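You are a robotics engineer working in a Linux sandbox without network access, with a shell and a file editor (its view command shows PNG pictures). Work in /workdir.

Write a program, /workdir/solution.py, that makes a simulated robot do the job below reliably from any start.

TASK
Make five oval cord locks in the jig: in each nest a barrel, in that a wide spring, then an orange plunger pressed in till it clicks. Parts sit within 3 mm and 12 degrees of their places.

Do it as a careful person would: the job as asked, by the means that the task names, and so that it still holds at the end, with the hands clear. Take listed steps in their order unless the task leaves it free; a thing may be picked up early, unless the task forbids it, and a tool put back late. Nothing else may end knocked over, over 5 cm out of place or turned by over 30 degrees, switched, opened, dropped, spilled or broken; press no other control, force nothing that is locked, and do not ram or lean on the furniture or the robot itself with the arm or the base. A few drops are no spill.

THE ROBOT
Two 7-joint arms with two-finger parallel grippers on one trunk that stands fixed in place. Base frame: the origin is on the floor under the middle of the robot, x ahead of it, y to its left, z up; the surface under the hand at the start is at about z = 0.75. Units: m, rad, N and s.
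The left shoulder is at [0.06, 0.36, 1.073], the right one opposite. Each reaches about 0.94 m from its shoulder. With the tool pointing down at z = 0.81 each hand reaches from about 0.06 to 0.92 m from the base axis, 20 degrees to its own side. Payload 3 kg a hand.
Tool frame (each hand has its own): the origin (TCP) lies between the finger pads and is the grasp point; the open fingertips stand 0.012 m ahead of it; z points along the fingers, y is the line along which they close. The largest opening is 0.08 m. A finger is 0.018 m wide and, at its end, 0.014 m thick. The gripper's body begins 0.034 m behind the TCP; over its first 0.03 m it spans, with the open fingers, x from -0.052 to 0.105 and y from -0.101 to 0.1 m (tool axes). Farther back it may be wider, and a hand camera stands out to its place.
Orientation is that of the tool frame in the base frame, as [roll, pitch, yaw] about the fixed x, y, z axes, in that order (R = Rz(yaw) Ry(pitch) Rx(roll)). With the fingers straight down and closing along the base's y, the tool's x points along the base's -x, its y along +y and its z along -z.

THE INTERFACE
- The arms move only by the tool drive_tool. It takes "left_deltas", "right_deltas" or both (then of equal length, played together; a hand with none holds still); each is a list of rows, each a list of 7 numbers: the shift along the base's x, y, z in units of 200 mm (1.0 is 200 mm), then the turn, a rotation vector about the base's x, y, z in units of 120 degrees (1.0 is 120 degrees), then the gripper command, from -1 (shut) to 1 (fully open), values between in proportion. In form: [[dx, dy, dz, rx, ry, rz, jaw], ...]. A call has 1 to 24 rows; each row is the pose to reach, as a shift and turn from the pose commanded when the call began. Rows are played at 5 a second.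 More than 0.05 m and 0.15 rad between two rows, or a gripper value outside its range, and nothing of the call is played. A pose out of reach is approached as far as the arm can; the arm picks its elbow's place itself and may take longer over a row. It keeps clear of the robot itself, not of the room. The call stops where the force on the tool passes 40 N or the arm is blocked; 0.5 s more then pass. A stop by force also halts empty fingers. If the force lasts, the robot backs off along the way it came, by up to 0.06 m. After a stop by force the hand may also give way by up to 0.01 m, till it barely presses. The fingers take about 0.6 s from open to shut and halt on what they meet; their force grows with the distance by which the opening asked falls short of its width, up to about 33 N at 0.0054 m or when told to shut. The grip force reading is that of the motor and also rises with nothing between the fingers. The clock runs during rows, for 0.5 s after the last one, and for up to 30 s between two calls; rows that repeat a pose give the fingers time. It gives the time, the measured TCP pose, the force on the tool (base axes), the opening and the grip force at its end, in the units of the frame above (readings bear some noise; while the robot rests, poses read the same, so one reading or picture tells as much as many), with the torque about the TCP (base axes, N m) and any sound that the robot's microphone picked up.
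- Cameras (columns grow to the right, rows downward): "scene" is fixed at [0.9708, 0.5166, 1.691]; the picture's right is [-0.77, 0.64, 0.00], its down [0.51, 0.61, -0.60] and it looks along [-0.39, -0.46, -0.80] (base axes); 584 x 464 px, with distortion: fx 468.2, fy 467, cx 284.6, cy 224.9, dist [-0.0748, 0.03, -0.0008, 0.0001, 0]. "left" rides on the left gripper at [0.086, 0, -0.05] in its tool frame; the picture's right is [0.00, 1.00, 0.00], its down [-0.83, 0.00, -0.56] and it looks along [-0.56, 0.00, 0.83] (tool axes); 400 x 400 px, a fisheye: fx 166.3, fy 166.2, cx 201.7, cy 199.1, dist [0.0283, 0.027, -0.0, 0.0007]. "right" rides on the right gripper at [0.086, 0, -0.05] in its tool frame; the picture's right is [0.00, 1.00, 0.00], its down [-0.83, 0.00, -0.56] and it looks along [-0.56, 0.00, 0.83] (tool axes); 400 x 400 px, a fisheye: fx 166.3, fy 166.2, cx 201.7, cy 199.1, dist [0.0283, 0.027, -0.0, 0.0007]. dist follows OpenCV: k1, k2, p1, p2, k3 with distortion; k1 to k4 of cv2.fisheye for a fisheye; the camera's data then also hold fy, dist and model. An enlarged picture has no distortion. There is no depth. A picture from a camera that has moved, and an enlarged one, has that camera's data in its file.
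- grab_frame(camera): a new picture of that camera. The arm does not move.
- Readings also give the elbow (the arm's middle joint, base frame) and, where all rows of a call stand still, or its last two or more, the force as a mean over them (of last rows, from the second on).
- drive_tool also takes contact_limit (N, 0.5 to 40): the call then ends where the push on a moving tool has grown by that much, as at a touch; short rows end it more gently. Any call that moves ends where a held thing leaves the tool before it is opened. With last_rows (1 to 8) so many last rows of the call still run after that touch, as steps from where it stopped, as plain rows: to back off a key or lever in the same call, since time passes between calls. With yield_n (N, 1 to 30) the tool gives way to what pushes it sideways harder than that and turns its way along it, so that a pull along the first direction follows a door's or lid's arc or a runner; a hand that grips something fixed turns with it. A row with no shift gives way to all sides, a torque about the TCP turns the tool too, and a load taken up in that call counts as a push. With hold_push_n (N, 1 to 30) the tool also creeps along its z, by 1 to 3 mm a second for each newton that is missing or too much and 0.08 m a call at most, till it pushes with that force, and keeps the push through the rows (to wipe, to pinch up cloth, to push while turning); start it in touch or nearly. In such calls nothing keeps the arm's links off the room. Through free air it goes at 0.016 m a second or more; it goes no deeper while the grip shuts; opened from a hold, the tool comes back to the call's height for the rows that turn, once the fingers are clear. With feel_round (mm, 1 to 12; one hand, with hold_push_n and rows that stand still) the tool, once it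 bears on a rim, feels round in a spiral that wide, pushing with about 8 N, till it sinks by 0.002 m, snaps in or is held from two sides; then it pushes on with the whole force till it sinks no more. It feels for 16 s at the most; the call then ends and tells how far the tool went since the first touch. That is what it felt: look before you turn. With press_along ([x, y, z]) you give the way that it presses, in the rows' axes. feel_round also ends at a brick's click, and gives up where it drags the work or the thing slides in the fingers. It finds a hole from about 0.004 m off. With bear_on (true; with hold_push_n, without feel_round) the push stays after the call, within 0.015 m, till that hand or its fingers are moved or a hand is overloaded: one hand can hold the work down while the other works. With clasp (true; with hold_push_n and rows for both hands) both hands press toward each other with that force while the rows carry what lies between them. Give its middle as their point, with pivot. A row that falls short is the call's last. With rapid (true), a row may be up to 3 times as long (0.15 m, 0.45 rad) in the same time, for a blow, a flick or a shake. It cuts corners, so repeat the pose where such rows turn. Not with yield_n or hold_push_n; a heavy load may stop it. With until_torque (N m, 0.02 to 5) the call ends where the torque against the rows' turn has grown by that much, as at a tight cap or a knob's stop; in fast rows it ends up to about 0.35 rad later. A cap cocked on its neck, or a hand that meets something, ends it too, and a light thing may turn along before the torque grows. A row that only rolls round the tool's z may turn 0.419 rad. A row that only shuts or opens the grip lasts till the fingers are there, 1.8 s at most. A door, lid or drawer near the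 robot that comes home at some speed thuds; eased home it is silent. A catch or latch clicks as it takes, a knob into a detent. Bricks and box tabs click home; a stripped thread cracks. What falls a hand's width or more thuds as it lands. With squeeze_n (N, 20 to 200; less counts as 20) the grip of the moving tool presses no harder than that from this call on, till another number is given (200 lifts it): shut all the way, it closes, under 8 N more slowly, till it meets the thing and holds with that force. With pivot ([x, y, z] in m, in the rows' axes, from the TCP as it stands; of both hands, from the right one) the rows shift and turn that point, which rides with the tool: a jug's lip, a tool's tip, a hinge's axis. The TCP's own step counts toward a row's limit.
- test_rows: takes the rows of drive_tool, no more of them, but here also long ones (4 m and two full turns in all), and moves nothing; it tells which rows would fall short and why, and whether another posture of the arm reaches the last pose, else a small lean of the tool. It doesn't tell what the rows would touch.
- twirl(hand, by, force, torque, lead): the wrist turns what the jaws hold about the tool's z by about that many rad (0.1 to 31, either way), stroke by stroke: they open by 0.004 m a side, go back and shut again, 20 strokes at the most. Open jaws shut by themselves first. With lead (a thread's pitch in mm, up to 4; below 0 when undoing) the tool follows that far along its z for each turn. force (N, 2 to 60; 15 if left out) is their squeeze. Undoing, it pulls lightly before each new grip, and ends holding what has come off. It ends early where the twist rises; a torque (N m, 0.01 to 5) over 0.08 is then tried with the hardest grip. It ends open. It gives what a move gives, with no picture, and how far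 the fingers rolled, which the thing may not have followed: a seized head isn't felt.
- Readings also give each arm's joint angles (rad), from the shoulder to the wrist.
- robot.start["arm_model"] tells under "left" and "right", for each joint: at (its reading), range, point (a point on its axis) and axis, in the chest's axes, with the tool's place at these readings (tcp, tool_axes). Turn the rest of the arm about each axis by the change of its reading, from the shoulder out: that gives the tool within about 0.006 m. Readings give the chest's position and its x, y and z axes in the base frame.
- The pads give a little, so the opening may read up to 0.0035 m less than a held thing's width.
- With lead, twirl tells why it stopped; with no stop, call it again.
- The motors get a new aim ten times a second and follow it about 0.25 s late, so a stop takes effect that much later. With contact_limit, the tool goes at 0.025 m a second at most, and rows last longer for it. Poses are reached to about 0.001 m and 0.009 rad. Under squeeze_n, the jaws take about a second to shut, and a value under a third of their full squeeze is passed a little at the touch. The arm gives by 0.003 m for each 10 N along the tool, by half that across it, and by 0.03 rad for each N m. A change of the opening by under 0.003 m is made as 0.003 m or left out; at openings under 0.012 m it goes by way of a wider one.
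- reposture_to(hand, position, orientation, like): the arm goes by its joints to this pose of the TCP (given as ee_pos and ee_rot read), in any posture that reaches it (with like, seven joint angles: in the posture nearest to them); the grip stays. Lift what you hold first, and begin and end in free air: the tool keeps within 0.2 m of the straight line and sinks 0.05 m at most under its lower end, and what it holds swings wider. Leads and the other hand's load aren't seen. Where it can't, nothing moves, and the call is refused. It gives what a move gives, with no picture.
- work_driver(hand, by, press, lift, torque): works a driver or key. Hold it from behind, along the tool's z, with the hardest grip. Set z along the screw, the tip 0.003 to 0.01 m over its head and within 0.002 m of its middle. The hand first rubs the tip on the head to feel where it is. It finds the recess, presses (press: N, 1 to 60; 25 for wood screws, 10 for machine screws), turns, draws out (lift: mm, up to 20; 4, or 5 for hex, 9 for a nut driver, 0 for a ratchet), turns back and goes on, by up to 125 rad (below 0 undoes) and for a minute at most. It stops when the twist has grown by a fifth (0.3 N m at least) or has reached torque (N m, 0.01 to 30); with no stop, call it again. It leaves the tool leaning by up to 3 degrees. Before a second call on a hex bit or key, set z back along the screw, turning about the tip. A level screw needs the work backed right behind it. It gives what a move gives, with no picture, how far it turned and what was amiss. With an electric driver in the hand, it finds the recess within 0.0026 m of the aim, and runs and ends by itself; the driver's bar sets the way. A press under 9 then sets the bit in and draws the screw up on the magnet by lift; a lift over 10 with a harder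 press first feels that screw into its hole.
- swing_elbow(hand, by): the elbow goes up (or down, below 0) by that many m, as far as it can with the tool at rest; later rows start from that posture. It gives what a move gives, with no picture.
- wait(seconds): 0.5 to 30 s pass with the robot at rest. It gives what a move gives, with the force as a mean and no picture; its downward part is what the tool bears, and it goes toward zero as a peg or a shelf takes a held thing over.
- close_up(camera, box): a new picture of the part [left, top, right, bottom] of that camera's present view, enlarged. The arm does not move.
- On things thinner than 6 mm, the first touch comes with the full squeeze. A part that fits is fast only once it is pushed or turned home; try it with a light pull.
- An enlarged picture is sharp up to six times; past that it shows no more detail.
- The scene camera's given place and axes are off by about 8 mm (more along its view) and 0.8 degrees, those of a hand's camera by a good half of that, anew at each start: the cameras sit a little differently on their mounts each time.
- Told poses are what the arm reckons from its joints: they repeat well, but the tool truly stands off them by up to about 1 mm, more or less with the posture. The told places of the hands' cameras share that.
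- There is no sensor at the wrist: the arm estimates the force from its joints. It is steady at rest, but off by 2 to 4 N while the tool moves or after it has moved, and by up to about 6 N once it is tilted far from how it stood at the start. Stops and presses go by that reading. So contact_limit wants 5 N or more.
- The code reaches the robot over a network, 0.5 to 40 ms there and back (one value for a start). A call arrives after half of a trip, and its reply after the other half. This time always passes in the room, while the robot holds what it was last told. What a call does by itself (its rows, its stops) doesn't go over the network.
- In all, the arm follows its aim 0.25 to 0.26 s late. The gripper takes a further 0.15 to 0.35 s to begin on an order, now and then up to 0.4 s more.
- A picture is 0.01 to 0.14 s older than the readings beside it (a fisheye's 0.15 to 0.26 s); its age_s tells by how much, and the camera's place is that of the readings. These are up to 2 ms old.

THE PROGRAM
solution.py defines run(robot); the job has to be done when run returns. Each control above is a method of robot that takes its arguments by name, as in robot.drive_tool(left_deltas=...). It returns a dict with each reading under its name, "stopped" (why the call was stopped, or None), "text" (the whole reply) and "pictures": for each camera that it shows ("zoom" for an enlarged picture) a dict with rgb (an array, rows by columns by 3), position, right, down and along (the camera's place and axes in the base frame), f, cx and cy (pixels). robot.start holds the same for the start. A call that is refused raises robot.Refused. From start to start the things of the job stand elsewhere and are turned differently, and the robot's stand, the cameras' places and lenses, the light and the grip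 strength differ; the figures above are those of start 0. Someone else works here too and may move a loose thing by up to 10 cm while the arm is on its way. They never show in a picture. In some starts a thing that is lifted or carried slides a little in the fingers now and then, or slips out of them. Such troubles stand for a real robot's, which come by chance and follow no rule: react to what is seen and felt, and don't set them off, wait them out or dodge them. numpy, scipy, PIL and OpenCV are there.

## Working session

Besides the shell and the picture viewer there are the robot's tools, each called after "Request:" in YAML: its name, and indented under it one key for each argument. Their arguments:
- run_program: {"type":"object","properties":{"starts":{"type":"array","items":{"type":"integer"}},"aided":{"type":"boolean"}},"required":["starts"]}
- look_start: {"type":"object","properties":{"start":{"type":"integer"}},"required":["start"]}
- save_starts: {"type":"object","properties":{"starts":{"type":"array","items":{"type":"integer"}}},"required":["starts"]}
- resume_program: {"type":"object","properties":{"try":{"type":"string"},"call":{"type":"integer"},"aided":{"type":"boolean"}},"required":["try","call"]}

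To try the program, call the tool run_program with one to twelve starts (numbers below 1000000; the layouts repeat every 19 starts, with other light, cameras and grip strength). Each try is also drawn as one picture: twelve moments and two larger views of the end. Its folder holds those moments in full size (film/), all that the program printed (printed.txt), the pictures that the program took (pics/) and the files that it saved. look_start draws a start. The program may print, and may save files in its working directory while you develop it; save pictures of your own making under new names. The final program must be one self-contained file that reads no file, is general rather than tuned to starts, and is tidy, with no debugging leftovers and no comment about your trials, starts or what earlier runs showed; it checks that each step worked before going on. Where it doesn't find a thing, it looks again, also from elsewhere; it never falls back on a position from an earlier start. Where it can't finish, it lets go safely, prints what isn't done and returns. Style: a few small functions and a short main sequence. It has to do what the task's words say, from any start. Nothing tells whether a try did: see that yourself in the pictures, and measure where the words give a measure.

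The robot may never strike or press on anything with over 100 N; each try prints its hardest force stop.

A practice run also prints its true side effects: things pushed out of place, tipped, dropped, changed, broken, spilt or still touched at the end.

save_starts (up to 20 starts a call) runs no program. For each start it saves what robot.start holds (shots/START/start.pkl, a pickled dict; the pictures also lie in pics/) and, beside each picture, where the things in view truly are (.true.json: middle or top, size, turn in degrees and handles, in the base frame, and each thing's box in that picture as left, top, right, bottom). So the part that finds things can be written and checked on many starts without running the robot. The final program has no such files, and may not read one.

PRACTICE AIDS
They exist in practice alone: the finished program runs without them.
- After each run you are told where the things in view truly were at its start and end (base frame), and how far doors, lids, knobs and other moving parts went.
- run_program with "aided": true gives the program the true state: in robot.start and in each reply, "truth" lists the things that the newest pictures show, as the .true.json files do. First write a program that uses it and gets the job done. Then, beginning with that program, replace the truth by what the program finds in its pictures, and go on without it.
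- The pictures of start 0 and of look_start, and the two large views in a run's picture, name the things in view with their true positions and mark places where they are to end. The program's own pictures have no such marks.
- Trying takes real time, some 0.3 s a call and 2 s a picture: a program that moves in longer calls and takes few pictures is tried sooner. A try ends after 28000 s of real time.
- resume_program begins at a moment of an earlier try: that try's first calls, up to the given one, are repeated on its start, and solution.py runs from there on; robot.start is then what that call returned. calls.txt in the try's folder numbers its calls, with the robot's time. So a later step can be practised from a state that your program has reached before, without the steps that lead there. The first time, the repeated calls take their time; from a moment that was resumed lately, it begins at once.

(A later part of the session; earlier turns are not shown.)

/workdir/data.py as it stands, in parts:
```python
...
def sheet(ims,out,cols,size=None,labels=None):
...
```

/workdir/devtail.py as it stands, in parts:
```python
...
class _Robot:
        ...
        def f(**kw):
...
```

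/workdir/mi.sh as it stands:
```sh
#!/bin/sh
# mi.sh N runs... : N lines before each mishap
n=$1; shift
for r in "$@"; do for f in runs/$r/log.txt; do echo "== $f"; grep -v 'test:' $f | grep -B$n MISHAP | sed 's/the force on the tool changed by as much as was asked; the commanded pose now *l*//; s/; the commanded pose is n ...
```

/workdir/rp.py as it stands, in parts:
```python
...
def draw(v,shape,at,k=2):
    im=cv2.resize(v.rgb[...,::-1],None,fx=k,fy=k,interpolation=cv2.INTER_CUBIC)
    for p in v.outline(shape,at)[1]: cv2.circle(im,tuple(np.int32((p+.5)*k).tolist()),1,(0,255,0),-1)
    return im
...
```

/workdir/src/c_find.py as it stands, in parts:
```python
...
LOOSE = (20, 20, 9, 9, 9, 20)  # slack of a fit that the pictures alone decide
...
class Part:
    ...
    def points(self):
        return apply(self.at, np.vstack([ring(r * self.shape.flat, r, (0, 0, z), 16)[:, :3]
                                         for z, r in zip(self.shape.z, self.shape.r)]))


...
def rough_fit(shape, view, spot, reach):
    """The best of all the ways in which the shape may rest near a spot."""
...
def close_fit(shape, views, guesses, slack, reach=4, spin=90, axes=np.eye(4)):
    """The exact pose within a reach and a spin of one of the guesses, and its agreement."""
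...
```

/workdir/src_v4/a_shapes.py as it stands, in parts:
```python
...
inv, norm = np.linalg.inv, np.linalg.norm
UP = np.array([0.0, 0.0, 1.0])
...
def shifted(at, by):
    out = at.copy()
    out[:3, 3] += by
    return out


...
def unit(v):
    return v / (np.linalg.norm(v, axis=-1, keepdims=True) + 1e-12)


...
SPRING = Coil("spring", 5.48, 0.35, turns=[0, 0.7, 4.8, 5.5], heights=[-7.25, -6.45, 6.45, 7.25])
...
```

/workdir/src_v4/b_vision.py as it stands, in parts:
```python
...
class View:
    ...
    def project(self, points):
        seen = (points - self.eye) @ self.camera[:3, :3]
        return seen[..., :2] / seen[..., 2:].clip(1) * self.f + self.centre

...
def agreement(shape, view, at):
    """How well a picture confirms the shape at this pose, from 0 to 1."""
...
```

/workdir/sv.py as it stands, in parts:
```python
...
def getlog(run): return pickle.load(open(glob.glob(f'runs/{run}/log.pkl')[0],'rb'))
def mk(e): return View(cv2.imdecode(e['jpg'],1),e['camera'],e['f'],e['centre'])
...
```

Request:
run_program:
  starts: [31,45,30,24,32,37,36,35,28,33]
  aided: true

```text
start 31: the program ran to its end; ended at 1322 s after 623 calls; force stops 0; side effects: none; picture: runs/026_start31/film.png
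truly, at the start (base frame, m): oval barrel middle [0.578, -0.084, 0.762], turned -83.0 degrees; wide spring middle [0.823, 0.114, 0.766], turned -154.0 degrees; oval barrel middle [0.861, 0.167, 0.76], turned 96.0 degrees; wide spring middle [0.659, 0.017, 0.766], turned -156.0 degrees; oval barrel middle [0.726, -0.118, 0.773], turned -41.0 degrees; wide spring middle [0.706, 0.27, 0.757], turned -134.0 degrees; oval barrel middle [0.616, -0.189, 0.773], turned 38.0 degrees; wide spring middle [0.741, 0.151, 0.768], turned 35.0 degrees; oval barrel middle [0.641, -0.14, 0.773], turned -49.0 degrees; wide spring middle [0.639, -0.012, 0.766], turned -97.0 degrees; oval plunger middle [0.694, -0.274, 0.766], turned 59.0 degrees; oval plunger middle [0.763, -0.293, 0.766], turned 36.0 degrees; oval plunger middle [0.65, -0.068, 0.766], turned 53.0 degrees; oval plunger middle [0.625, -0.366, 0.766], turned 172.0 degrees; oval plunger middle [0.585, -0.267, 0.757], turned 14.0 degrees; cord lock board middle [0.725, -0.07, 0.759], turned -90.0 degrees
truly, at the end (base frame, m): oval barrel middle [0.785, 0.023, 0.785], turned -89.0 degrees; wide spring middle [0.785, 0.023, 0.781], turned -175.0 degrees; oval barrel middle [0.785, -0.024, 0.785], turned 91.0 degrees; wide spring middle [0.786, -0.115, 0.781], turned 154.0 degrees; oval barrel middle [0.786, -0.07, 0.785], turned -89.0 degrees; oval barrel middle [0.785, -0.162, 0.785], turned -89.0 degrees; wide spring middle [0.786, -0.024, 0.781], turned -78.0 degrees; oval barrel middle [0.786, -0.116, 0.785], turned -90.0 degrees; oval plunger middle [0.786, -0.07, 0.803], turned 92.0 degrees; oval plunger middle [0.786, -0.116, 0.803], turned 89.0 degrees; oval plunger middle [0.785, 0.023, 0.803], turned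 91.0 degrees; oval plunger middle [0.785, -0.162, 0.803], turned 90.0 degrees; oval plunger middle [0.785, -0.024, 0.803], turned -94.0 degrees
Looking again: the barrel does not sit where it was put.
All five cord locks are made.
time 1322 pics 175 cpu 210

start 45: the program ran to its end; ended at 1363 s after 647 calls; force stops 0; side effects: none; picture: runs/026_start45/film.png
truly, at the start (base frame, m): oval barrel middle [0.511, -0.241, 0.773], turned -137.0 degrees; wide spring middle [0.5, 0.014, 0.757], turned -25.0 degrees; oval barrel middle [0.644, -0.177, 0.773], turned 64.0 degrees; oval barrel middle [0.536, 0.221, 0.773], turned 145.0 degrees; wide spring middle [0.658, 0.308, 0.757], turned -26.0 degrees; oval barrel middle [0.618, 0.106, 0.773], turned 48.0 degrees; wide spring middle [0.536, 0.072, 0.766], turned 145.0 degrees; oval barrel middle [0.625, -0.106, 0.773], turned -40.0 degrees; wide spring middle [0.62, 0.2, 0.768], turned -39.0 degrees; oval plunger middle [0.502, -0.324, 0.762], turned -105.0 degrees; oval plunger middle [0.612, -0.065, 0.766], turned -19.0 degrees; oval plunger middle [0.617, 0.044, 0.766], turned 96.0 degrees; oval plunger middle [0.636, -0.293, 0.766], turned 120.0 degrees; oval plunger middle [0.588, -0.197, 0.766], turned -49.0 degrees; cord lock barrel middle [0.736, 0.352, 0.758], turned -149.0 degrees; cord lock plunger middle [0.778, 0.232, 0.754], turned 30.0 degrees
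truly, at the end (base frame, m): oval barrel middle [0.686, -0.111, 0.785], turned 91.0 degrees; wide spring middle [0.685, -0.066, 0.781], turned -35.0 degrees; oval barrel middle [0.686, -0.02, 0.785], turned 90.0 degrees; oval barrel middle [0.685, -0.066, 0.785], turned 90.0 degrees; wide spring middle [0.685, 0.073, 0.781], turned -113.0 degrees; oval barrel middle [0.685, 0.027, 0.785], turned -90.0 degrees; wide spring middle [0.685, -0.112, 0.781], turned 36.0 degrees; oval barrel middle [0.686, 0.072, 0.785], turned -90.0 degrees; wide spring middle [0.685, 0.028, 0.781], turned -17.0 degrees; oval plunger middle [0.686, -0.111, 0.803], turned 91.0 degrees; oval plunger middle [0.685, 0.027, 0.803], turned 93.0 degrees; oval plunger middle [0.686, 0.072, 0.803], turned 86.0 degrees; oval plunger middle [0.685, -0.066, 0.803], turned 90.0 degrees; oval plunger middle [0.686, -0.02, 0.803], turned 89.0 degrees
Looking again: the left hand did not arrive (stopped in row 14 (left hand): the held thing left the tool; the commanded pose is now the measured one).
All five cord locks are made.
time 1363 pics 182 cpu 196

start 30: the program ran to its end; ended at 1519 s after 690 calls; force stops 0; side effects: none; picture: runs/026_start30/film.png
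truly, at the start (base frame, m): oval barrel middle [0.518, -0.234, 0.76], turned 97.0 degrees; wide spring middle [0.663, -0.006, 0.766], turned -50.0 degrees; oval barrel middle [0.519, 0.149, 0.76], turned -87.0 degrees; oval barrel middle [0.565, -0.169, 0.773], turned 52.0 degrees; wide spring middle [0.659, 0.213, 0.757], turned -130.0 degrees; oval barrel middle [0.606, 0.04, 0.773], turned -135.0 degrees; wide spring middle [0.579, -0.07, 0.766], turned -169.0 degrees; oval barrel middle [0.52, -0.433, 0.762], turned -97.0 degrees; oval plunger middle [0.736, -0.364, 0.766], turned 7.0 degrees; oval plunger middle [0.652, -0.185, 0.766], turned -62.0 degrees; oval plunger middle [0.678, -0.133, 0.766], turned -131.0 degrees; oval plunger middle [0.685, -0.32, 0.766], turned 127.0 degrees; oval plunger middle [0.611, -0.11, 0.766], turned 125.0 degrees; cord lock barrel middle [0.786, 0.252, 0.758], turned -149.0 degrees; cord lock barrel middle [0.833, 0.181, 0.758], turned 144.0 degrees; cord lock barrel middle [0.826, 0.251, 0.758], turned 106.0 degrees
truly, at the end (base frame, m): oval barrel middle [0.735, -0.074, 0.785], turned -90.0 degrees; wide spring middle [0.736, -0.168, 0.781], turned -62.0 degrees; oval barrel middle [0.735, -0.027, 0.785], turned 90.0 degrees; oval barrel middle [0.736, -0.166, 0.785], turned -89.0 degrees; oval barrel middle [0.735, -0.119, 0.785], turned 91.0 degrees; wide spring middle [0.735, -0.212, 0.781], turned 159.0 degrees; oval barrel middle [0.735, -0.212, 0.785], turned 90.0 degrees; wide spring middle [0.735, -0.027, 0.781], turned 166.0 degrees; oval plunger middle [0.735, -0.212, 0.803], turned 90.0 degrees; oval plunger middle [0.736, -0.166, 0.803], turned 91.0 degrees; oval plunger middle [0.735, -0.119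, 0.803], turned 91.0 degrees; oval plunger middle [0.735, -0.027, 0.803], turned 90.0 degrees; oval plunger middle [0.735, -0.074, 0.803], turned 90.0 degrees
Looking again: the barrel does not sit where it was put.
Looking again: the right hand did not arrive (out of reach).
All five cord locks are made.
time 1519 pics 200 cpu 273

start 24: the program ran to its end; ended at 1130 s after 559 calls; force stops 0; side effects: none; picture: runs/026_start24/film.png
truly, at the start (base frame, m): oval barrel middle [0.475, -0.112, 0.76], turned -86.0 degrees; wide spring middle [0.491, 0.089, 0.756], turned -105.0 degrees; oval barrel middle [0.774, 0.129, 0.76], turned -93.0 degrees; wide spring middle [0.561, -0.095, 0.766], turned 20.0 degrees; oval barrel middle [0.642, 0.112, 0.775], turned -100.0 degrees; wide spring middle [0.521, 0.216, 0.766], turned 109.0 degrees; oval barrel middle [0.529, -0.194, 0.773], turned 32.0 degrees; wide spring middle [0.537, 0.176, 0.766], turned 49.0 degrees; oval barrel middle [0.605, -0.033, 0.773], turned -80.0 degrees; wide spring middle [0.727, 0.094, 0.766], turned -94.0 degrees; oval plunger middle [0.53, -0.15, 0.766], turned 39.0 degrees; oval plunger middle [0.636, -0.349, 0.766], turned -116.0 degrees; oval plunger middle [0.493, -0.345, 0.757], turned 8.0 degrees; oval plunger middle [0.571, -0.205, 0.766], turned 45.0 degrees; oval plunger middle [0.586, -0.157, 0.766], turned 4.0 degrees; cord lock plunger middle [0.778, 0.182, 0.754], turned 30.0 degrees
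truly, at the end (base frame, m): oval barrel middle [0.685, -0.024, 0.785], turned 89.0 degrees; wide spring middle [0.686, -0.116, 0.781], turned 109.0 degrees; oval barrel middle [0.685, -0.07, 0.785], turned -90.0 degrees; wide spring middle [0.685, -0.161, 0.781], turned 4.0 degrees; oval barrel middle [0.686, 0.023, 0.785], turned -90.0 degrees; wide spring middle [0.685, 0.023, 0.781], turned 132.0 degrees; oval barrel middle [0.685, -0.161, 0.785], turned -90.0 degrees; wide spring middle [0.684, -0.024, 0.781], turned 55.0 degrees; oval barrel middle [0.686, -0.116, 0.785], turned -90.0 degrees; oval plunger middle [0.686, 0.023, 0.803], turned 90.0 degrees; oval plunger middle [0.685, -0.161, 0.803], turned 89.0 degrees; oval plunger middle [0.686, -0.116, 0.803], turned 90.0 degrees; oval plunger middle [0.685, -0.07, 0.803], turned 90.0 degrees; oval plunger middle [0.685, -0.024, 0.803], turned 91.0 degrees
All five cord locks are made.
time 1130 pics 154 cpu 144

start 32: the program ran to its end; ended at 1897 s after 803 calls; force stops 0; side effects: none; picture: runs/026_start32/film.png
truly, at the start (base frame, m): oval barrel middle [0.638, -0.023, 0.773], turned 69.0 degrees; wide spring middle [0.702, 0.17, 0.768], turned 79.0 degrees; oval barrel middle [0.751, 0.215, 0.775], turned -159.0 degrees; oval barrel middle [0.87, 0.131, 0.76], turned 93.0 degrees; oval barrel middle [0.719, -0.086, 0.773], turned 57.0 degrees; oval barrel middle [0.624, -0.272, 0.773], turned -3.0 degrees; wide spring middle [0.602, -0.008, 0.757], turned 98.0 degrees; oval plunger middle [0.701, -0.263, 0.766], turned 174.0 degrees; oval plunger middle [0.619, -0.143, 0.766], turned 2.0 degrees; oval plunger middle [0.703, -0.198, 0.766], turned 78.0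 degrees; oval plunger middle [0.644, -0.181, 0.766], turned -21.0 degrees; oval plunger middle [0.708, -0.158, 0.766], turned 75.0 degrees; cord lock board middle [0.725, -0.02, 0.759], turned -90.0 degrees; nest jig middle [0.785, -0.02, 0.77], turned -90.0 degrees; cord lock leaflet middle [0.872, -0.493, 0.883], turned -167.0 degrees
truly, at the end (base frame, m): oval barrel middle [0.786, 0.071, 0.785], turned 91.0 degrees; wide spring middle [0.785, 0.071, 0.781], turned -27.0 degrees; oval barrel middle [0.785, 0.027, 0.785], turned 90.0 degrees; oval barrel middle [0.786, -0.066, 0.785], turned 90.0 degrees; oval barrel middle [0.786, -0.02, 0.785], turned 89.0 degrees; wide spring middle [0.785, 0.027, 0.781], turned 85.0 degrees; oval barrel middle [0.786, -0.112, 0.785], turned -89.0 degrees; oval plunger middle [0.786, -0.112, 0.803], turned 92.0 degrees; oval plunger middle [0.786, 0.071, 0.803], turned 93.0 degrees; oval plunger middle [0.786, -0.066, 0.803], turned 91.0 degrees; oval plunger middle [0.786, -0.02, 0.803], turned 88.0 degrees; oval plunger middle [0.785, 0.027, 0.803], turned 89.0 degrees
Looking again: no grip on the spring is free.
Looking again: no grip on the spring is free.
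Looking again: no grip on the spring is free.
Looking again: no grip on the spring is free.
Looking again: no grip on the spring is free.
All five cord locks are made.
time 1897 pics 249 cpu 464

start 37: the program ran to its end; ended at 1087 s after 524 calls; force stops 0; side effects: none; picture: runs/026_start37/film.png
truly, at the start (base frame, m): oval barrel middle [0.634, -0.179, 0.773], turned 155.0 degrees; wide spring middle [0.618, 0.09, 0.766], turned -177.0 degrees; oval barrel middle [0.542, -0.154, 0.773], turned -142.0 degrees; wide spring middle [0.734, 0.225, 0.766], turned -46.0 degrees; oval barrel middle [0.776, 0.168, 0.76], turned 75.0 degrees; wide spring middle [0.523, 0.264, 0.766], turned -101.0 degrees; oval barrel middle [0.468, 0.011, 0.76], turned -93.0 degrees; wide spring middle [0.523, 0.128, 0.766], turned -72.0 degrees; oval barrel middle [0.557, -0.314, 0.773], turned 136.0 degrees; wide spring middle [0.551, 0.128, 0.766], turned 116.0 degrees; oval plunger middle [0.544, 0.081, 0.766], turned -66.0 degrees; oval plunger middle [0.647, -0.3, 0.766], turned -58.0 degrees; oval plunger middle [0.534, -0.1, 0.766], turned -53.0 degrees; oval plunger middle [0.516, -0.203, 0.766], turned 124.0 degrees; oval plunger middle [0.705, -0.224, 0.766], turned -74.0 degrees; cord lock board middle [0.625, -0.02, 0.759], turned -90.0 degrees
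truly, at the end (base frame, m): oval barrel middle [0.685, -0.067, 0.785], turned 91.0 degrees; oval barrel middle [0.685, -0.019, 0.785], turned 91.0 degrees; wide spring middle [0.684, 0.072, 0.781], turned -34.0 degrees; oval barrel middle [0.685, 0.072, 0.785], turned 90.0 degrees; wide spring middle [0.686, -0.067, 0.781], turned 141.0 degrees; oval barrel middle [0.685, 0.025, 0.785], turned 88.0 degrees; wide spring middle [0.685, -0.019, 0.781], turned -45.0 degrees; oval barrel middle [0.686, -0.111, 0.785], turned 91.0 degrees; wide spring middle [0.685, 0.025, 0.781], turned 12.0 degrees; oval plunger middle [0.685, 0.072, 0.803], turned 93.0 degrees; oval plunger middle [0.686, -0.111, 0.803], turned 90.0 degrees; oval plunger middle [0.685, 0.025, 0.803], turned 88.0 degrees; oval plunger middle [0.685, -0.019, 0.803], turned 91.0 degrees; oval plunger middle [0.685, -0.067, 0.803], turned 92.0 degrees
All five cord locks are made.
time 1087 pics 146 cpu 136

start 36: the program ran to its end; ended at 1391 s after 628 calls; force stops 0; side effects: none; picture: runs/026_start36/film.png
truly, at the start (base frame, m): oval barrel middle [0.565, 0.138, 0.773], turned -43.0 degrees; wide spring middle [0.584, 0.069, 0.766], turned 174.0 degrees; oval barrel middle [0.635, -0.15, 0.773], turned 169.0 degrees; wide spring middle [0.649, 0.158, 0.766], turned 156.0 degrees; oval barrel middle [0.674, 0.095, 0.773], turned 94.0 degrees; wide spring middle [0.609, 0.308, 0.766], turned -102.0 degrees; oval barrel middle [0.528, -0.217, 0.76], turned -74.0 degrees; wide spring middle [0.57, 0.178, 0.766], turned 70.0 degrees; oval barrel middle [0.605, -0.076, 0.773], turned -56.0 degrees; wide spring middle [0.577, -0.021, 0.766], turned -166.0 degrees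; oval plunger middle [0.698, -0.271, 0.766], turned 177.0 degrees; oval plunger middle [0.589, -0.141, 0.766], turned -24.0 degrees; oval plunger middle [0.627, 0.012, 0.766], turned -60.0 degrees; oval plunger middle [0.738, -0.154, 0.766], turned 17.0 degrees; oval plunger middle [0.588, -0.26, 0.766], turned -139.0 degrees; cord lock board middle [0.675, 0.03, 0.759], turned -90.0 degrees
truly, at the end (base frame, m): oval barrel middle [0.735, 0.121, 0.785], turned -90.0 degrees; oval barrel middle [0.736, -0.016, 0.785], turned 90.0 degrees; oval barrel middle [0.736, 0.075, 0.785], turned 90.0 degrees; oval barrel middle [0.735, -0.061, 0.785], turned 90.0 degrees; wide spring middle [0.736, 0.123, 0.781], turned 59.0 degrees; oval barrel middle [0.735, 0.03, 0.785], turned -90.0 degrees; wide spring middle [0.734, -0.062, 0.781], turned 102.0 degrees; oval plunger middle [0.735, -0.061, 0.803], turned 91.0 degrees; oval plunger middle [0.735, 0.03, 0.803], turned 90.0 degrees; oval plunger middle [0.736, 0.075, 0.803], turned 89.0 degrees; oval plunger middle [0.736, -0.016, 0.803], turned 90.0 degrees; oval plunger middle [0.735, 0.121, 0.803], turned -90.0 degrees; tall cupboard left door middle [0.408, -0.751, 0.956], turned to 0.0 degrees (shut 0.0, open 100.0)
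truly, parts that move: tall cupboard left door turns from 0 (shut) to 100 (open) degrees: 0 at the start, 0 to 0 on the way, 0 at the end
Looking again: the right hand did not arrive (stopped in row 1 (right hand): the held thing left the tool; the commanded pose is now the measured one).
Looking again: the plunger has moved.
All five cord locks are made.
time 1391 pics 185 cpu 231

start 35: the program ran to its end; ended at 1360 s after 630 calls; force stops 0; side effects: none; picture: runs/026_start35/film.png
truly, at the start (base frame, m): oval barrel middle [0.475, 0.18, 0.773], turned 101.0 degrees; wide spring middle [0.552, 0.305, 0.768], turned 160.0 degrees; oval barrel middle [0.425, -0.152, 0.76], turned 89.0 degrees; wide spring middle [0.582, 0.108, 0.766], turned -145.0 degrees; oval barrel middle [0.491, 0.267, 0.773], turned -68.0 degrees; wide spring middle [0.547, 0.419, 0.757], turned -85.0 degrees; oval barrel middle [0.425, -0.076, 0.76], turned 97.0 degrees; wide spring middle [0.448, 0.313, 0.756], turned -92.0 degrees; oval barrel middle [0.526, 0.13, 0.773], turned -162.0 degrees; wide spring middle [0.521, 0.086, 0.766], turned 60.0 degrees; oval plunger middle [0.593, -0.091, 0.766], turned -7.0 degrees; oval plunger middle [0.655, -0.19, 0.766], turned -138.0 degrees; oval plunger middle [0.56, 0.065, 0.766], turned -133.0 degrees; oval plunger middle [0.66, -0.141, 0.766], turned -10.0 degrees; oval plunger middle [0.519, -0.181, 0.766], turned -108.0 degrees; cord lock leaflet middle [0.715, -0.39, 0.883], turned -165.0 degrees
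truly, at the end (base frame, m): oval barrel middle [0.636, 0.171, 0.785], turned 90.0 degrees; oval barrel middle [0.635, -0.011, 0.785], turned -91.0 degrees; wide spring middle [0.636, 0.034, 0.781], turned -119.0 degrees; oval barrel middle [0.635, 0.034, 0.785], turned -88.0 degrees; wide spring middle [0.636, 0.126, 0.781], turned 170.0 degrees; oval barrel middle [0.635, 0.079, 0.785], turned -90.0 degrees; wide spring middle [0.636, 0.171, 0.781], turned 31.0 degrees; oval barrel middle [0.636, 0.125, 0.785], turned 90.0 degrees; wide spring middle [0.634, -0.01, 0.781], turned -19.0 degrees; oval plunger middle [0.636, 0.125, 0.803], turned 92.0 degrees; oval plunger middle [0.635, -0.011, 0.803], turned 86.0 degrees; oval plunger middle [0.636, 0.171, 0.803], turned 90.0 degrees; oval plunger middle [0.635, 0.079, 0.803], turned 91.0 degrees; oval plunger middle [0.635, 0.034, 0.803], turned 92.0 degrees; tall cupboard left door middle [0.308, -0.701, 0.956], turned to 0.0 degrees (shut 0.0, open 100.0); cord lock leaflet middle [0.715, -0.39, 0.883], turned -165.0 degrees
truly, parts that move: tall cupboard left door turns from 0 (shut) to 100 (open) degrees: 0 at the start, 0 to 0 on the way, 0 at the end
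Looking again: no grip on the spring is free.
All five cord locks are made.
time 1360 pics 176 cpu 204

start 28: the program ran to its end; ended at 1187 s after 572 calls; force stops 0; side effects: none; picture: runs/026_start28/film.png
truly, at the start (base frame, m): oval barrel middle [0.625, -0.124, 0.773], turned 111.0 degrees; wide spring middle [0.636, -0.168, 0.766], turned 34.0 degrees; oval barrel middle [0.52, 0.237, 0.773], turned 99.0 degrees; wide spring middle [0.501, 0.142, 0.756], turned -84.0 degrees; oval barrel middle [0.699, -0.287, 0.773], turned 22.0 degrees; wide spring middle [0.717, 0.289, 0.766], turned -157.0 degrees; oval barrel middle [0.676, -0.178, 0.773], turned 74.0 degrees; wide spring middle [0.66, 0.148, 0.768], turned -108.0 degrees; oval barrel middle [0.513, -0.098, 0.773], turned 122.0 degrees; wide spring middle [0.545, 0.181, 0.766], turned -43.0 degrees; oval plunger middle [0.65, -0.229, 0.766], turned 56.0 degrees; oval plunger middle [0.63, 0.036, 0.766], turned -26.0 degrees; oval plunger middle [0.497, -0.322, 0.759], turned 144.0 degrees; oval plunger middle [0.566, -0.084, 0.766], turned 173.0 degrees; oval plunger middle [0.495, -0.17, 0.758], turned 42.0 degrees; cord lock leaflet middle [0.768, -0.496, 0.883], turned -165.0 degrees
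truly, at the end (base frame, m): oval barrel middle [0.685, -0.02, 0.785], turned 89.0 degrees; wide spring middle [0.685, -0.113, 0.781], turned 41.0 degrees; oval barrel middle [0.686, 0.072, 0.785], turned 91.0 degrees; wide spring middle [0.685, -0.065, 0.781], turned 94.0 degrees; oval barrel middle [0.685, -0.113, 0.785], turned 90.0 degrees; wide spring middle [0.685, 0.072, 0.781], turned 91.0 degrees; oval barrel middle [0.685, -0.065, 0.785], turned 91.0 degrees; oval barrel middle [0.685, 0.026, 0.785], turned 90.0 degrees; oval plunger middle [0.685, -0.065, 0.803], turned 90.0 degrees; oval plunger middle [0.686, 0.072, 0.803], turned 90.0 degrees; oval plunger middle [0.685, -0.113, 0.803], turned 90.0 degrees; oval plunger middle [0.685, 0.026, 0.803], turned 91.0 degrees; oval plunger middle [0.685, -0.02, 0.803], turned 90.0 degrees
All five cord locks are made.
time 1187 pics 156 cpu 160

start 33: the program ran to its end; ended at 1237 s after 562 calls; force stops 0; side effects: none; picture: runs/026_start33/film.png
truly, at the start (base frame, m): oval barrel middle [0.729, 0.26, 0.775], turned 134.0 degrees; wide spring middle [0.614, 0.086, 0.766], turned 71.0 degrees; oval barrel middle [0.594, 0.046, 0.773], turned -83.0 degrees; wide spring middle [0.678, 0.283, 0.768], turned -175.0 degrees; oval barrel middle [0.784, 0.243, 0.773], turned 163.0 degrees; wide spring middle [0.675, 0.392, 0.757], turned -30.0 degrees; oval barrel middle [0.654, -0.156, 0.773], turned 73.0 degrees; wide spring middle [0.551, 0.18, 0.757], turned -91.0 degrees; oval barrel middle [0.593, -0.109, 0.773], turned -36.0 degrees; wide spring middle [0.599, 0.289, 0.766], turned 172.0 degrees; oval plunger middle [0.646, -0.076, 0.766], turned 73.0 degrees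; oval plunger middle [0.567, -0.069, 0.766], turned 3.0 degrees; oval plunger middle [0.672, 0.029, 0.766], turned -15.0 degrees; oval plunger middle [0.663, -0.232, 0.766], turned 146.0 degrees; oval plunger middle [0.548, -0.001, 0.757], turned -166.0 degrees; cord lock board middle [0.675, 0.03, 0.759], turned -90.0 degrees
truly, at the end (base frame, m): oval barrel middle [0.736, 0.076, 0.785], turned 91.0 degrees; oval barrel middle [0.736, 0.03, 0.785], turned -89.0 degrees; wide spring middle [0.735, 0.076, 0.781], turned 89.0 degrees; oval barrel middle [0.736, 0.121, 0.785], turned 90.0 degrees; oval barrel middle [0.735, -0.061, 0.785], turned 89.0 degrees; wide spring middle [0.736, 0.029, 0.781], turned -99.0 degrees; oval barrel middle [0.735, -0.015, 0.785], turned -90.0 degrees; wide spring middle [0.735, 0.121, 0.781], turned -163.0 degrees; oval plunger middle [0.735, -0.015, 0.803], turned 90.0 degrees; oval plunger middle [0.736, 0.03, 0.803], turned 88.0 degrees; oval plunger middle [0.736, 0.121, 0.803], turned 90.0 degrees; oval plunger middle [0.735, -0.061, 0.803], turned 90.0 degrees; oval plunger middle [0.736, 0.076, 0.803], turned 91.0 degrees; tall cupboard left door middle [0.408, -0.751, 0.956], turned to 0.0 degrees (shut 0.0, open 100.0)
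truly, parts that move: tall cupboard left door turns from 0 (shut) to 100 (open) degrees: 0 at the start, 0 to 0 on the way, 0 at the end
Looking again: the plunger has moved.
All five cord locks are made.
time 1237 pics 163 cpu 200
```

```bash
cd /workdir; rm -rf src_v4; cp -r src src_v4; for r in 32 35; do grep -B6 MISHAP runs/026_start$r/log.txt | grep -v 'test:\|PLAN spring\|see_fitted' | cut -c1-170; done; grep -c 'test:' runs/026_start32/log.txt; grep 'PLAN.*spring (85' runs/026_start32/log.txt | tail -2 | cut -c1-200; ./mi.sh 9 026_start31 026_start30
```

```text
 603.8   fit #90 inspect SPRING 0.56 [860.4 264.  751.8] yaw -81 tilt 89 err [ 4.4 -1.  -4.2] yaw 0 tilt -1
 603.8   fit #90 inspect SPRING 0.41 [860.1 264.  751.8] yaw 103 tilt 93 err [ 4.1 -1.  -4.2] yaw 0 tilt 3
 603.8 PLAN TIGHT spring (860,264) tilt 89 cpu 0.8 None
 603.8 MISHAP no grip on the spring is free
--
 768.9   fit #115 inspect SPRING 0.55 [860.6 263.8 751.3] yaw -81 tilt 89 err [ 4.6 -1.2 -4.7] yaw 0 tilt -1
 768.9   fit #115 inspect SPRING 0.30 [857.  263.1 749.3] yaw -105 tilt 105 err [ 1.  -1.9 -6.7] yaw 0 tilt 15
 768.9 PLAN TIGHT spring (861,264) tilt 89 cpu 0.8 None
 768.9 MISHAP no grip on the spring is free
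--
 876.7   fit #130 inspect SPRING 0.43 [860.  263.9 751.8] yaw -81 tilt 89 err [ 4.  -1.1 -4.2] yaw 0 tilt -1
 876.7   fit #130 inspect SPRING 0.28 [865.3 265.  752. ] yaw -78 tilt 106 err [ 9.3 -0.  -4. ] yaw 0 tilt 16
 876.7 PLAN TIGHT spring (860,264) tilt 89 cpu 0.8 None
 876.7 MISHAP no grip on the spring is free
--
1020.8   fit #147 inspect SPRING 0.56 [860.3 264.  751.1] yaw -81 tilt 89 err [ 4.3 -1.  -4.9] yaw 0 tilt -1
1020.8   fit #147 inspect SPRING 0.42 [860.  264.2 751.3] yaw 104 tilt 93 err [ 4.  -0.8 -4.7] yaw 0 tilt 3
1020.8 PLAN TIGHT spring (860,264) tilt 89 cpu 0.9 None
1020.8 MISHAP no grip on the spring is free
--
1233.2   lower left -0.4
1235.2   grip 0.0 -> 10.8 [ 0.7  0.8 -0.2  1.6  0.2  0.7  0.4]
1242.5   lower left 0.2
1244.2   grip 16.8 -> 16.8 [ 0.8  0.8 -0.2  1.7  0.2  0.7  0.4]
1253.5   fit #173 inspect SPRING 0.50 [635.   -1.9 763.2] yaw 89 tilt 90 err [ 1.  -1.9 -1.8] yaw 0 tilt -0
1253.5   fit #173 inspect SPRING 0.33 [636.7  -2.5 762. ] yaw -90 tilt 95 err [ 2.7 -2.5 -3. ] yaw 0 tilt 5
1253.5 MISHAP no grip on the spring is free
 625.5   grip 0.0 -> 10.9 [ 0.4  0.6  0.3  2.3 -2.1  0.8 -0.5]
 636.0   fit #94 see_held/set_down HELD_SPRING 0.63 [484.5 -20.3 783.4] yaw 148 tilt 170 err [-0.5  0.7  0.4] yaw 0 tilt 160
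 638.9   lower left 0.9
 640.6   grip 16.9 -> 16.8 [ 1.5  0.8 -0.8  2.4 -0.7 -0.2  1.6]
 643.3     right hand out of reach, approached as far as the arm can: row 1
 651.1   fit #96 inspect SPRING 0.81 [483.2 -20.9 767.7] yaw 173 tilt 1 err [0.2 0.1 1.7] yaw 0 tilt 1
 651.1 MISHAP no grip on the spring is free
13
1154.6 PLAN spring (856,265) tilt 90 cpu 0.5 None
1154.6 PLAN spring (856,265) tilt 90 cpu 1.2 left yaw 10 lean 15 -> [634.8  -0.9 765.3] yaw -60 tilt 90 yaw -150 lean 15 held [ 4. -0. 10.]
== runs/026_start31/log.txt
 280.6   fit #47 pick/carry BARREL 0.75 [577.5 -84.6 762.5] yaw -80 tilt 93 err [-0.5 -0.6  0.5] yaw 3 tilt 1
 283.5   lower left -0.4
 285.4   grip 0.0 -> 20.1 [ 0.5  0.6  0.   2.1 -2.3  0.6 -0.4]
 295.9   fit #48 see_held/set_down BARREL 0.71 [694.7 -29.3 789.1] yaw 31 tilt 0 err [-0.3 -0.3 -0.9] yaw -0 tilt -1
 299.0   lower left -0.3
 300.9   grip 26.1 -> 26.2 [ 0.7  0.9 -0.2  1.9  0.4 -0.3 -0. ]
 310.2     right hand out of reach, approached as far as the arm can: row 1
 313.0   fit #50 inspect BARREL 0.12 [686.8 -32.7 768.9] yaw -2 tilt 89 err [  8.8 -79.7  -0.1] yaw -40 tilt -1
 313.0   fit #50 inspect BARREL 0.13 [687.9 -33.3 767.9] yaw 2 tilt 87 err [  9.9 -80.3  -1.1] yaw -36 tilt -3
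 313.0 MISHAP the barrel does not sit where it was put
== runs/026_start30/log.txt
 239.2 PLAN barrel (518,-234) tilt 92 cpu 0.7 None
 239.2 PLAN barrel (518,-234) tilt 92 cpu 1.1 right yaw 96 lean 5 -> [604.7 -20.2 770.6] yaw -90 tilt 90 yaw 90 lean -3 held [-0.  -0.   7.9]
 246.9   fit #34 pick/carry BARREL 0.80 [ 518.2 -234.4  760.8] yaw -84 tilt 92 err [ 0.2 -0.4  0.8] yaw -1 tilt 0
 249.9   lower left 0.1
 251.8   grip 0.0 -> 28.7 [ 0.   0.4  0.2  2.5  0.   0.2 -1.5]
 263.6   lower left 0.1
 265.7   grip 34.7 -> 34.7 [ 0.4  0.7  0.1  1.8 -0.2  0.7 -0.9]
 279.1   fit #36 inspect BARREL 0.17 [606.8 -21.4 753.1] yaw 4 tilt 85 err [  0.8 -61.4 -19.9] yaw -41 tilt 85
 279.1   fit #36 inspect BARREL 0.11 [605.5 -18.6 754.9] yaw -15 tilt 94 err [ -0.5 -58.6 -18.1] yaw -60 tilt 94
 279.1 MISHAP the barrel does not sit where it was put
--
1095.3   grip 24.5 -> 24.8 [ 0.3  0.7  0.3  1.8 -0.2  0.8 -1.9]
1110.2   fit #148 inspect PLUNGER 0.75 [584.6 -21.1 766.7] yaw -122 tilt 85 err [ 0.6 -0.1  0.7] yaw 0 tilt -0
1110.2   fit #148 inspect PLUNGER 0.75 [584.6 -21.1 766.7] yaw -122 tilt 84 err [ 0.6 -0.1  0.7] yaw 0 tilt -1
1110.2 PLAN plunger (585,-21) tilt 85 cpu 0.7 right yaw 149 lean -30 -> [ 735.2 -166.8  806. ] yaw 91 tilt 0 yaw 10 lean 54 held [ 4.3  0.  13.2]
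1119.5   fit #149 pick/carry PLUNGER 0.88 [584.  -21.  766.6] yaw -122 tilt 85 err [-0.   0.   0.6] yaw 0 tilt -0
1122.4   lower left -0.6
1124.3   grip 0.0 -> 18.9 [ 0.8  0.7 -0.1  2.  -1.   0.5 -1.1]
1133.3     right hand out of reach, approached as far as the arm can: row 5 (row 5: joint 6 at its end (1 is at the shoulder); short by 0.008 m and 0.105 rad)
1133.3    SHORT right holding yaw 10 lean 54 [ 727.4 -168.1  850.7] [-5.7  6.1 -1. ] [-0.6  2.7  5.3] [ 0.4  0.7 -0.1  2.1 -0.  -0.6  0.1]
1133.3 MISHAP the right hand did not arrive (out of reach)
```

```bash
cd /workdir; cat > q12.py <<'E'
from p5 import *
ims=[]
for run,k,i,P in [('026_start32',13,90,(856,265,756)),('026_start32',13,130,(856,265,756)),('023_start48',10,101,(767,202,756)),('026_start32',13,173,(634,0,765))]:
    L=getlog(run);V=[mk(L[i-1]),mk(L[i])];P=np.array(P,float)
    at=[f for f in L[i]['fits']][0][1]
    w=min([f for f in L[i-1]['fits'][:-2] if f[0]=='SPRING'],key=lambda f:norm(f[1][:3,3]-P))
    part=Part(SPRING,w[1]);o=rough_fit(SPRING,V[1],part.place*[1,1,0]+UP*part.points[:,2].min(),10)
    print(run,i,'wide',w[1][:3,3]-P,'%.2f'%w[2],'other',o.place-P,'%.2f'%o.score,'got',at[:3,3]-P,[round(float(agreement(SPRING,v,at)),2) for v in V],'rays',unit(P-V[0].eye),unit(P-V[1].eye))
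    t,s=close_fit(SPRING,V,[shifted(at,P-at[:3,3])],LOOSE,reach=1.5)
    print('   true',t[:3,3]-P,[round(float(agreement(SPRING,v,t)),2) for v in V])
    for a in (at,t):
        u=V[0].project(P).astype(int)*4;im=draw(L[i-1],1600,[('SPRING',a,0)]);im=np.pad(im,[(150,),(150,),(0,)]);ims+=[im[u[1]:u[1]+300,u[0]:u[0]+300].copy(),draw(L[i],600,[('SPRING',a,0)])[150:450,150:450].copy()]
sheet(ims,'pics/a.png',4)
E
python q12.py; grep -n ' 29[0-9]\.\| 3[01][0-9]\.' runs/026_start31/calls.txt | cut -c1-130; grep 'SURVEY' runs/026_start30/log.txt | head -2 | cut -c1-150; grep 'PLAN spring' runs/026_start35/log.txt | grep -v None | cut -c1-170; grep MISHAP runs/026_start45/log.txt | cut -c1-60
```

```text
026_start32 90 wide [ 0.92  0.24 -1.33] 0.70 other [ 3.32 -0.44 -2.71] 0.80 got [ 4.39 -1.04 -4.19] [0.39, 0.72] rays [ 0.49  0.12 -0.86] [ 0.66 -0.22 -0.72]
   true [0.08 0.37 0.77] [0.42, 0.61]
026_start32 130 wide [ 1.97 -0.12 -2.91] 0.70 other [ 3.38 -0.65 -3.22] 0.80 got [ 3.98 -1.12 -4.15] [0.12, 0.75] rays [ 0.5   0.12 -0.86] [ 0.66 -0.22 -0.72]
   true [ 0.47  0.3  -0.06] [0.52, 0.63]
023_start48 101 wide [-1.67 -2.57  0.78] 0.53 other [ 1.5  -1.38 -2.18] 0.82 got [ 2.36 -1.7  -3.05] [0.15, 0.8] rays [ 0.27  0.19 -0.95] [ 0.55 -0.2  -0.81]
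   true [-0.   -0.87  0.3 ] [0.51, 0.78]
026_start32 173 wide [-1.04 -1.65 -2.63] 0.53 other [ 0.46 -1.74 -1.83] 0.81 got [ 0.95 -1.87 -1.82] [0.26, 0.74] rays [ 0.27  0.18 -0.95] [ 0.55 -0.22 -0.8 ]
   true [-0.57 -1.35 -0.03] [0.28, 0.72]
132:132 292.4 s drive_tool
133:133 295.9 s drive_tool
134:134 296.0 s close_up
135:135 299.0 s drive_tool
136:136 300.9 s drive_tool
137:137 302.5 s drive_tool
138:138 306.8 s drive_tool
139:139 306.8 s close_up
140:140 310.2 s swing_elbow
141:141 313.0 s drive_tool
142:142 313.0 s close_up
143:143 318.5 s drive_tool
 122.2 SURVEY cpu 44 b0.71(565,-170) b0.70(520,149) b0.64(606,39) b0.59(518,-233) b0.51(520,-434) b0.49(727,-16) b0.44(748,-232) b0.44(501,263) b0.43(
 370.9 SURVEY cpu 50 b0.68(565,-170) b0.66(606,39) b0.62(658,-96) b0.60(519,148) b0.47(713,-234) b0.45(846,-54) b0.42(528,120) b0.42(879,86) b0.41(886
 416.0 PLAN spring (521,85) tilt 1 cpu 0.6 left yaw 79 lean 5 -> [635.6 -11.3 802.2] yaw 89 tilt 0 yaw -1 lean 6 held [ 0. -0. 13.]
 459.2 PLAN spring (582,107) tilt 1 cpu 0.6 left yaw -40 lean 5 -> [635.   33.3 801.8] yaw -118 tilt 0 yaw -13 lean 4 held [-4.  0. 13.]
 496.9 PLAN spring (552,305) tilt 1 cpu 0.6 left yaw 104 lean 0 -> [635.3  79.5 802.4] yaw 90 tilt 0 yaw -0 lean 1 held [ 0.  0. 12.]
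 540.2 PLAN spring (447,313) tilt 90 cpu 0.7 left yaw -3 lean 0 -> [484.4 -20.5 765.9] yaw -90 tilt 90 yaw 0 lean 0 held [-1.  0.  9.]
 574.8 PLAN spring (484,-20) tilt 90 cpu 0.8 left yaw -1 lean 0 -> [484.4 -20.5 765.9] yaw -90 tilt 90 yaw 0 lean 0 held [0. 0. 9.]
 610.2 PLAN spring (484,-20) tilt 90 cpu 0.8 right yaw -180 lean -50 -> [484.4 -20.5 768.7] yaw -90 tilt 170 yaw 0 lean 30 held [-4. -0. 12.]
 771.1 PLAN spring (547,418) tilt 1 cpu 0.6 left yaw 106 lean 0 -> [635.  125.9 801.1] yaw 120 tilt 0 yaw 0 lean 1 held [ 0.  0. 12.]
 816.0 PLAN spring (483,-21) tilt 1 cpu 0.6 left yaw 74 lean 0 -> [636.  170.8 801.3] yaw 120 tilt 0 yaw 15 lean 1 held [-5.  0. 13.]
 532.9 MISHAP the left hand did not arrive (stopped in row 1
```

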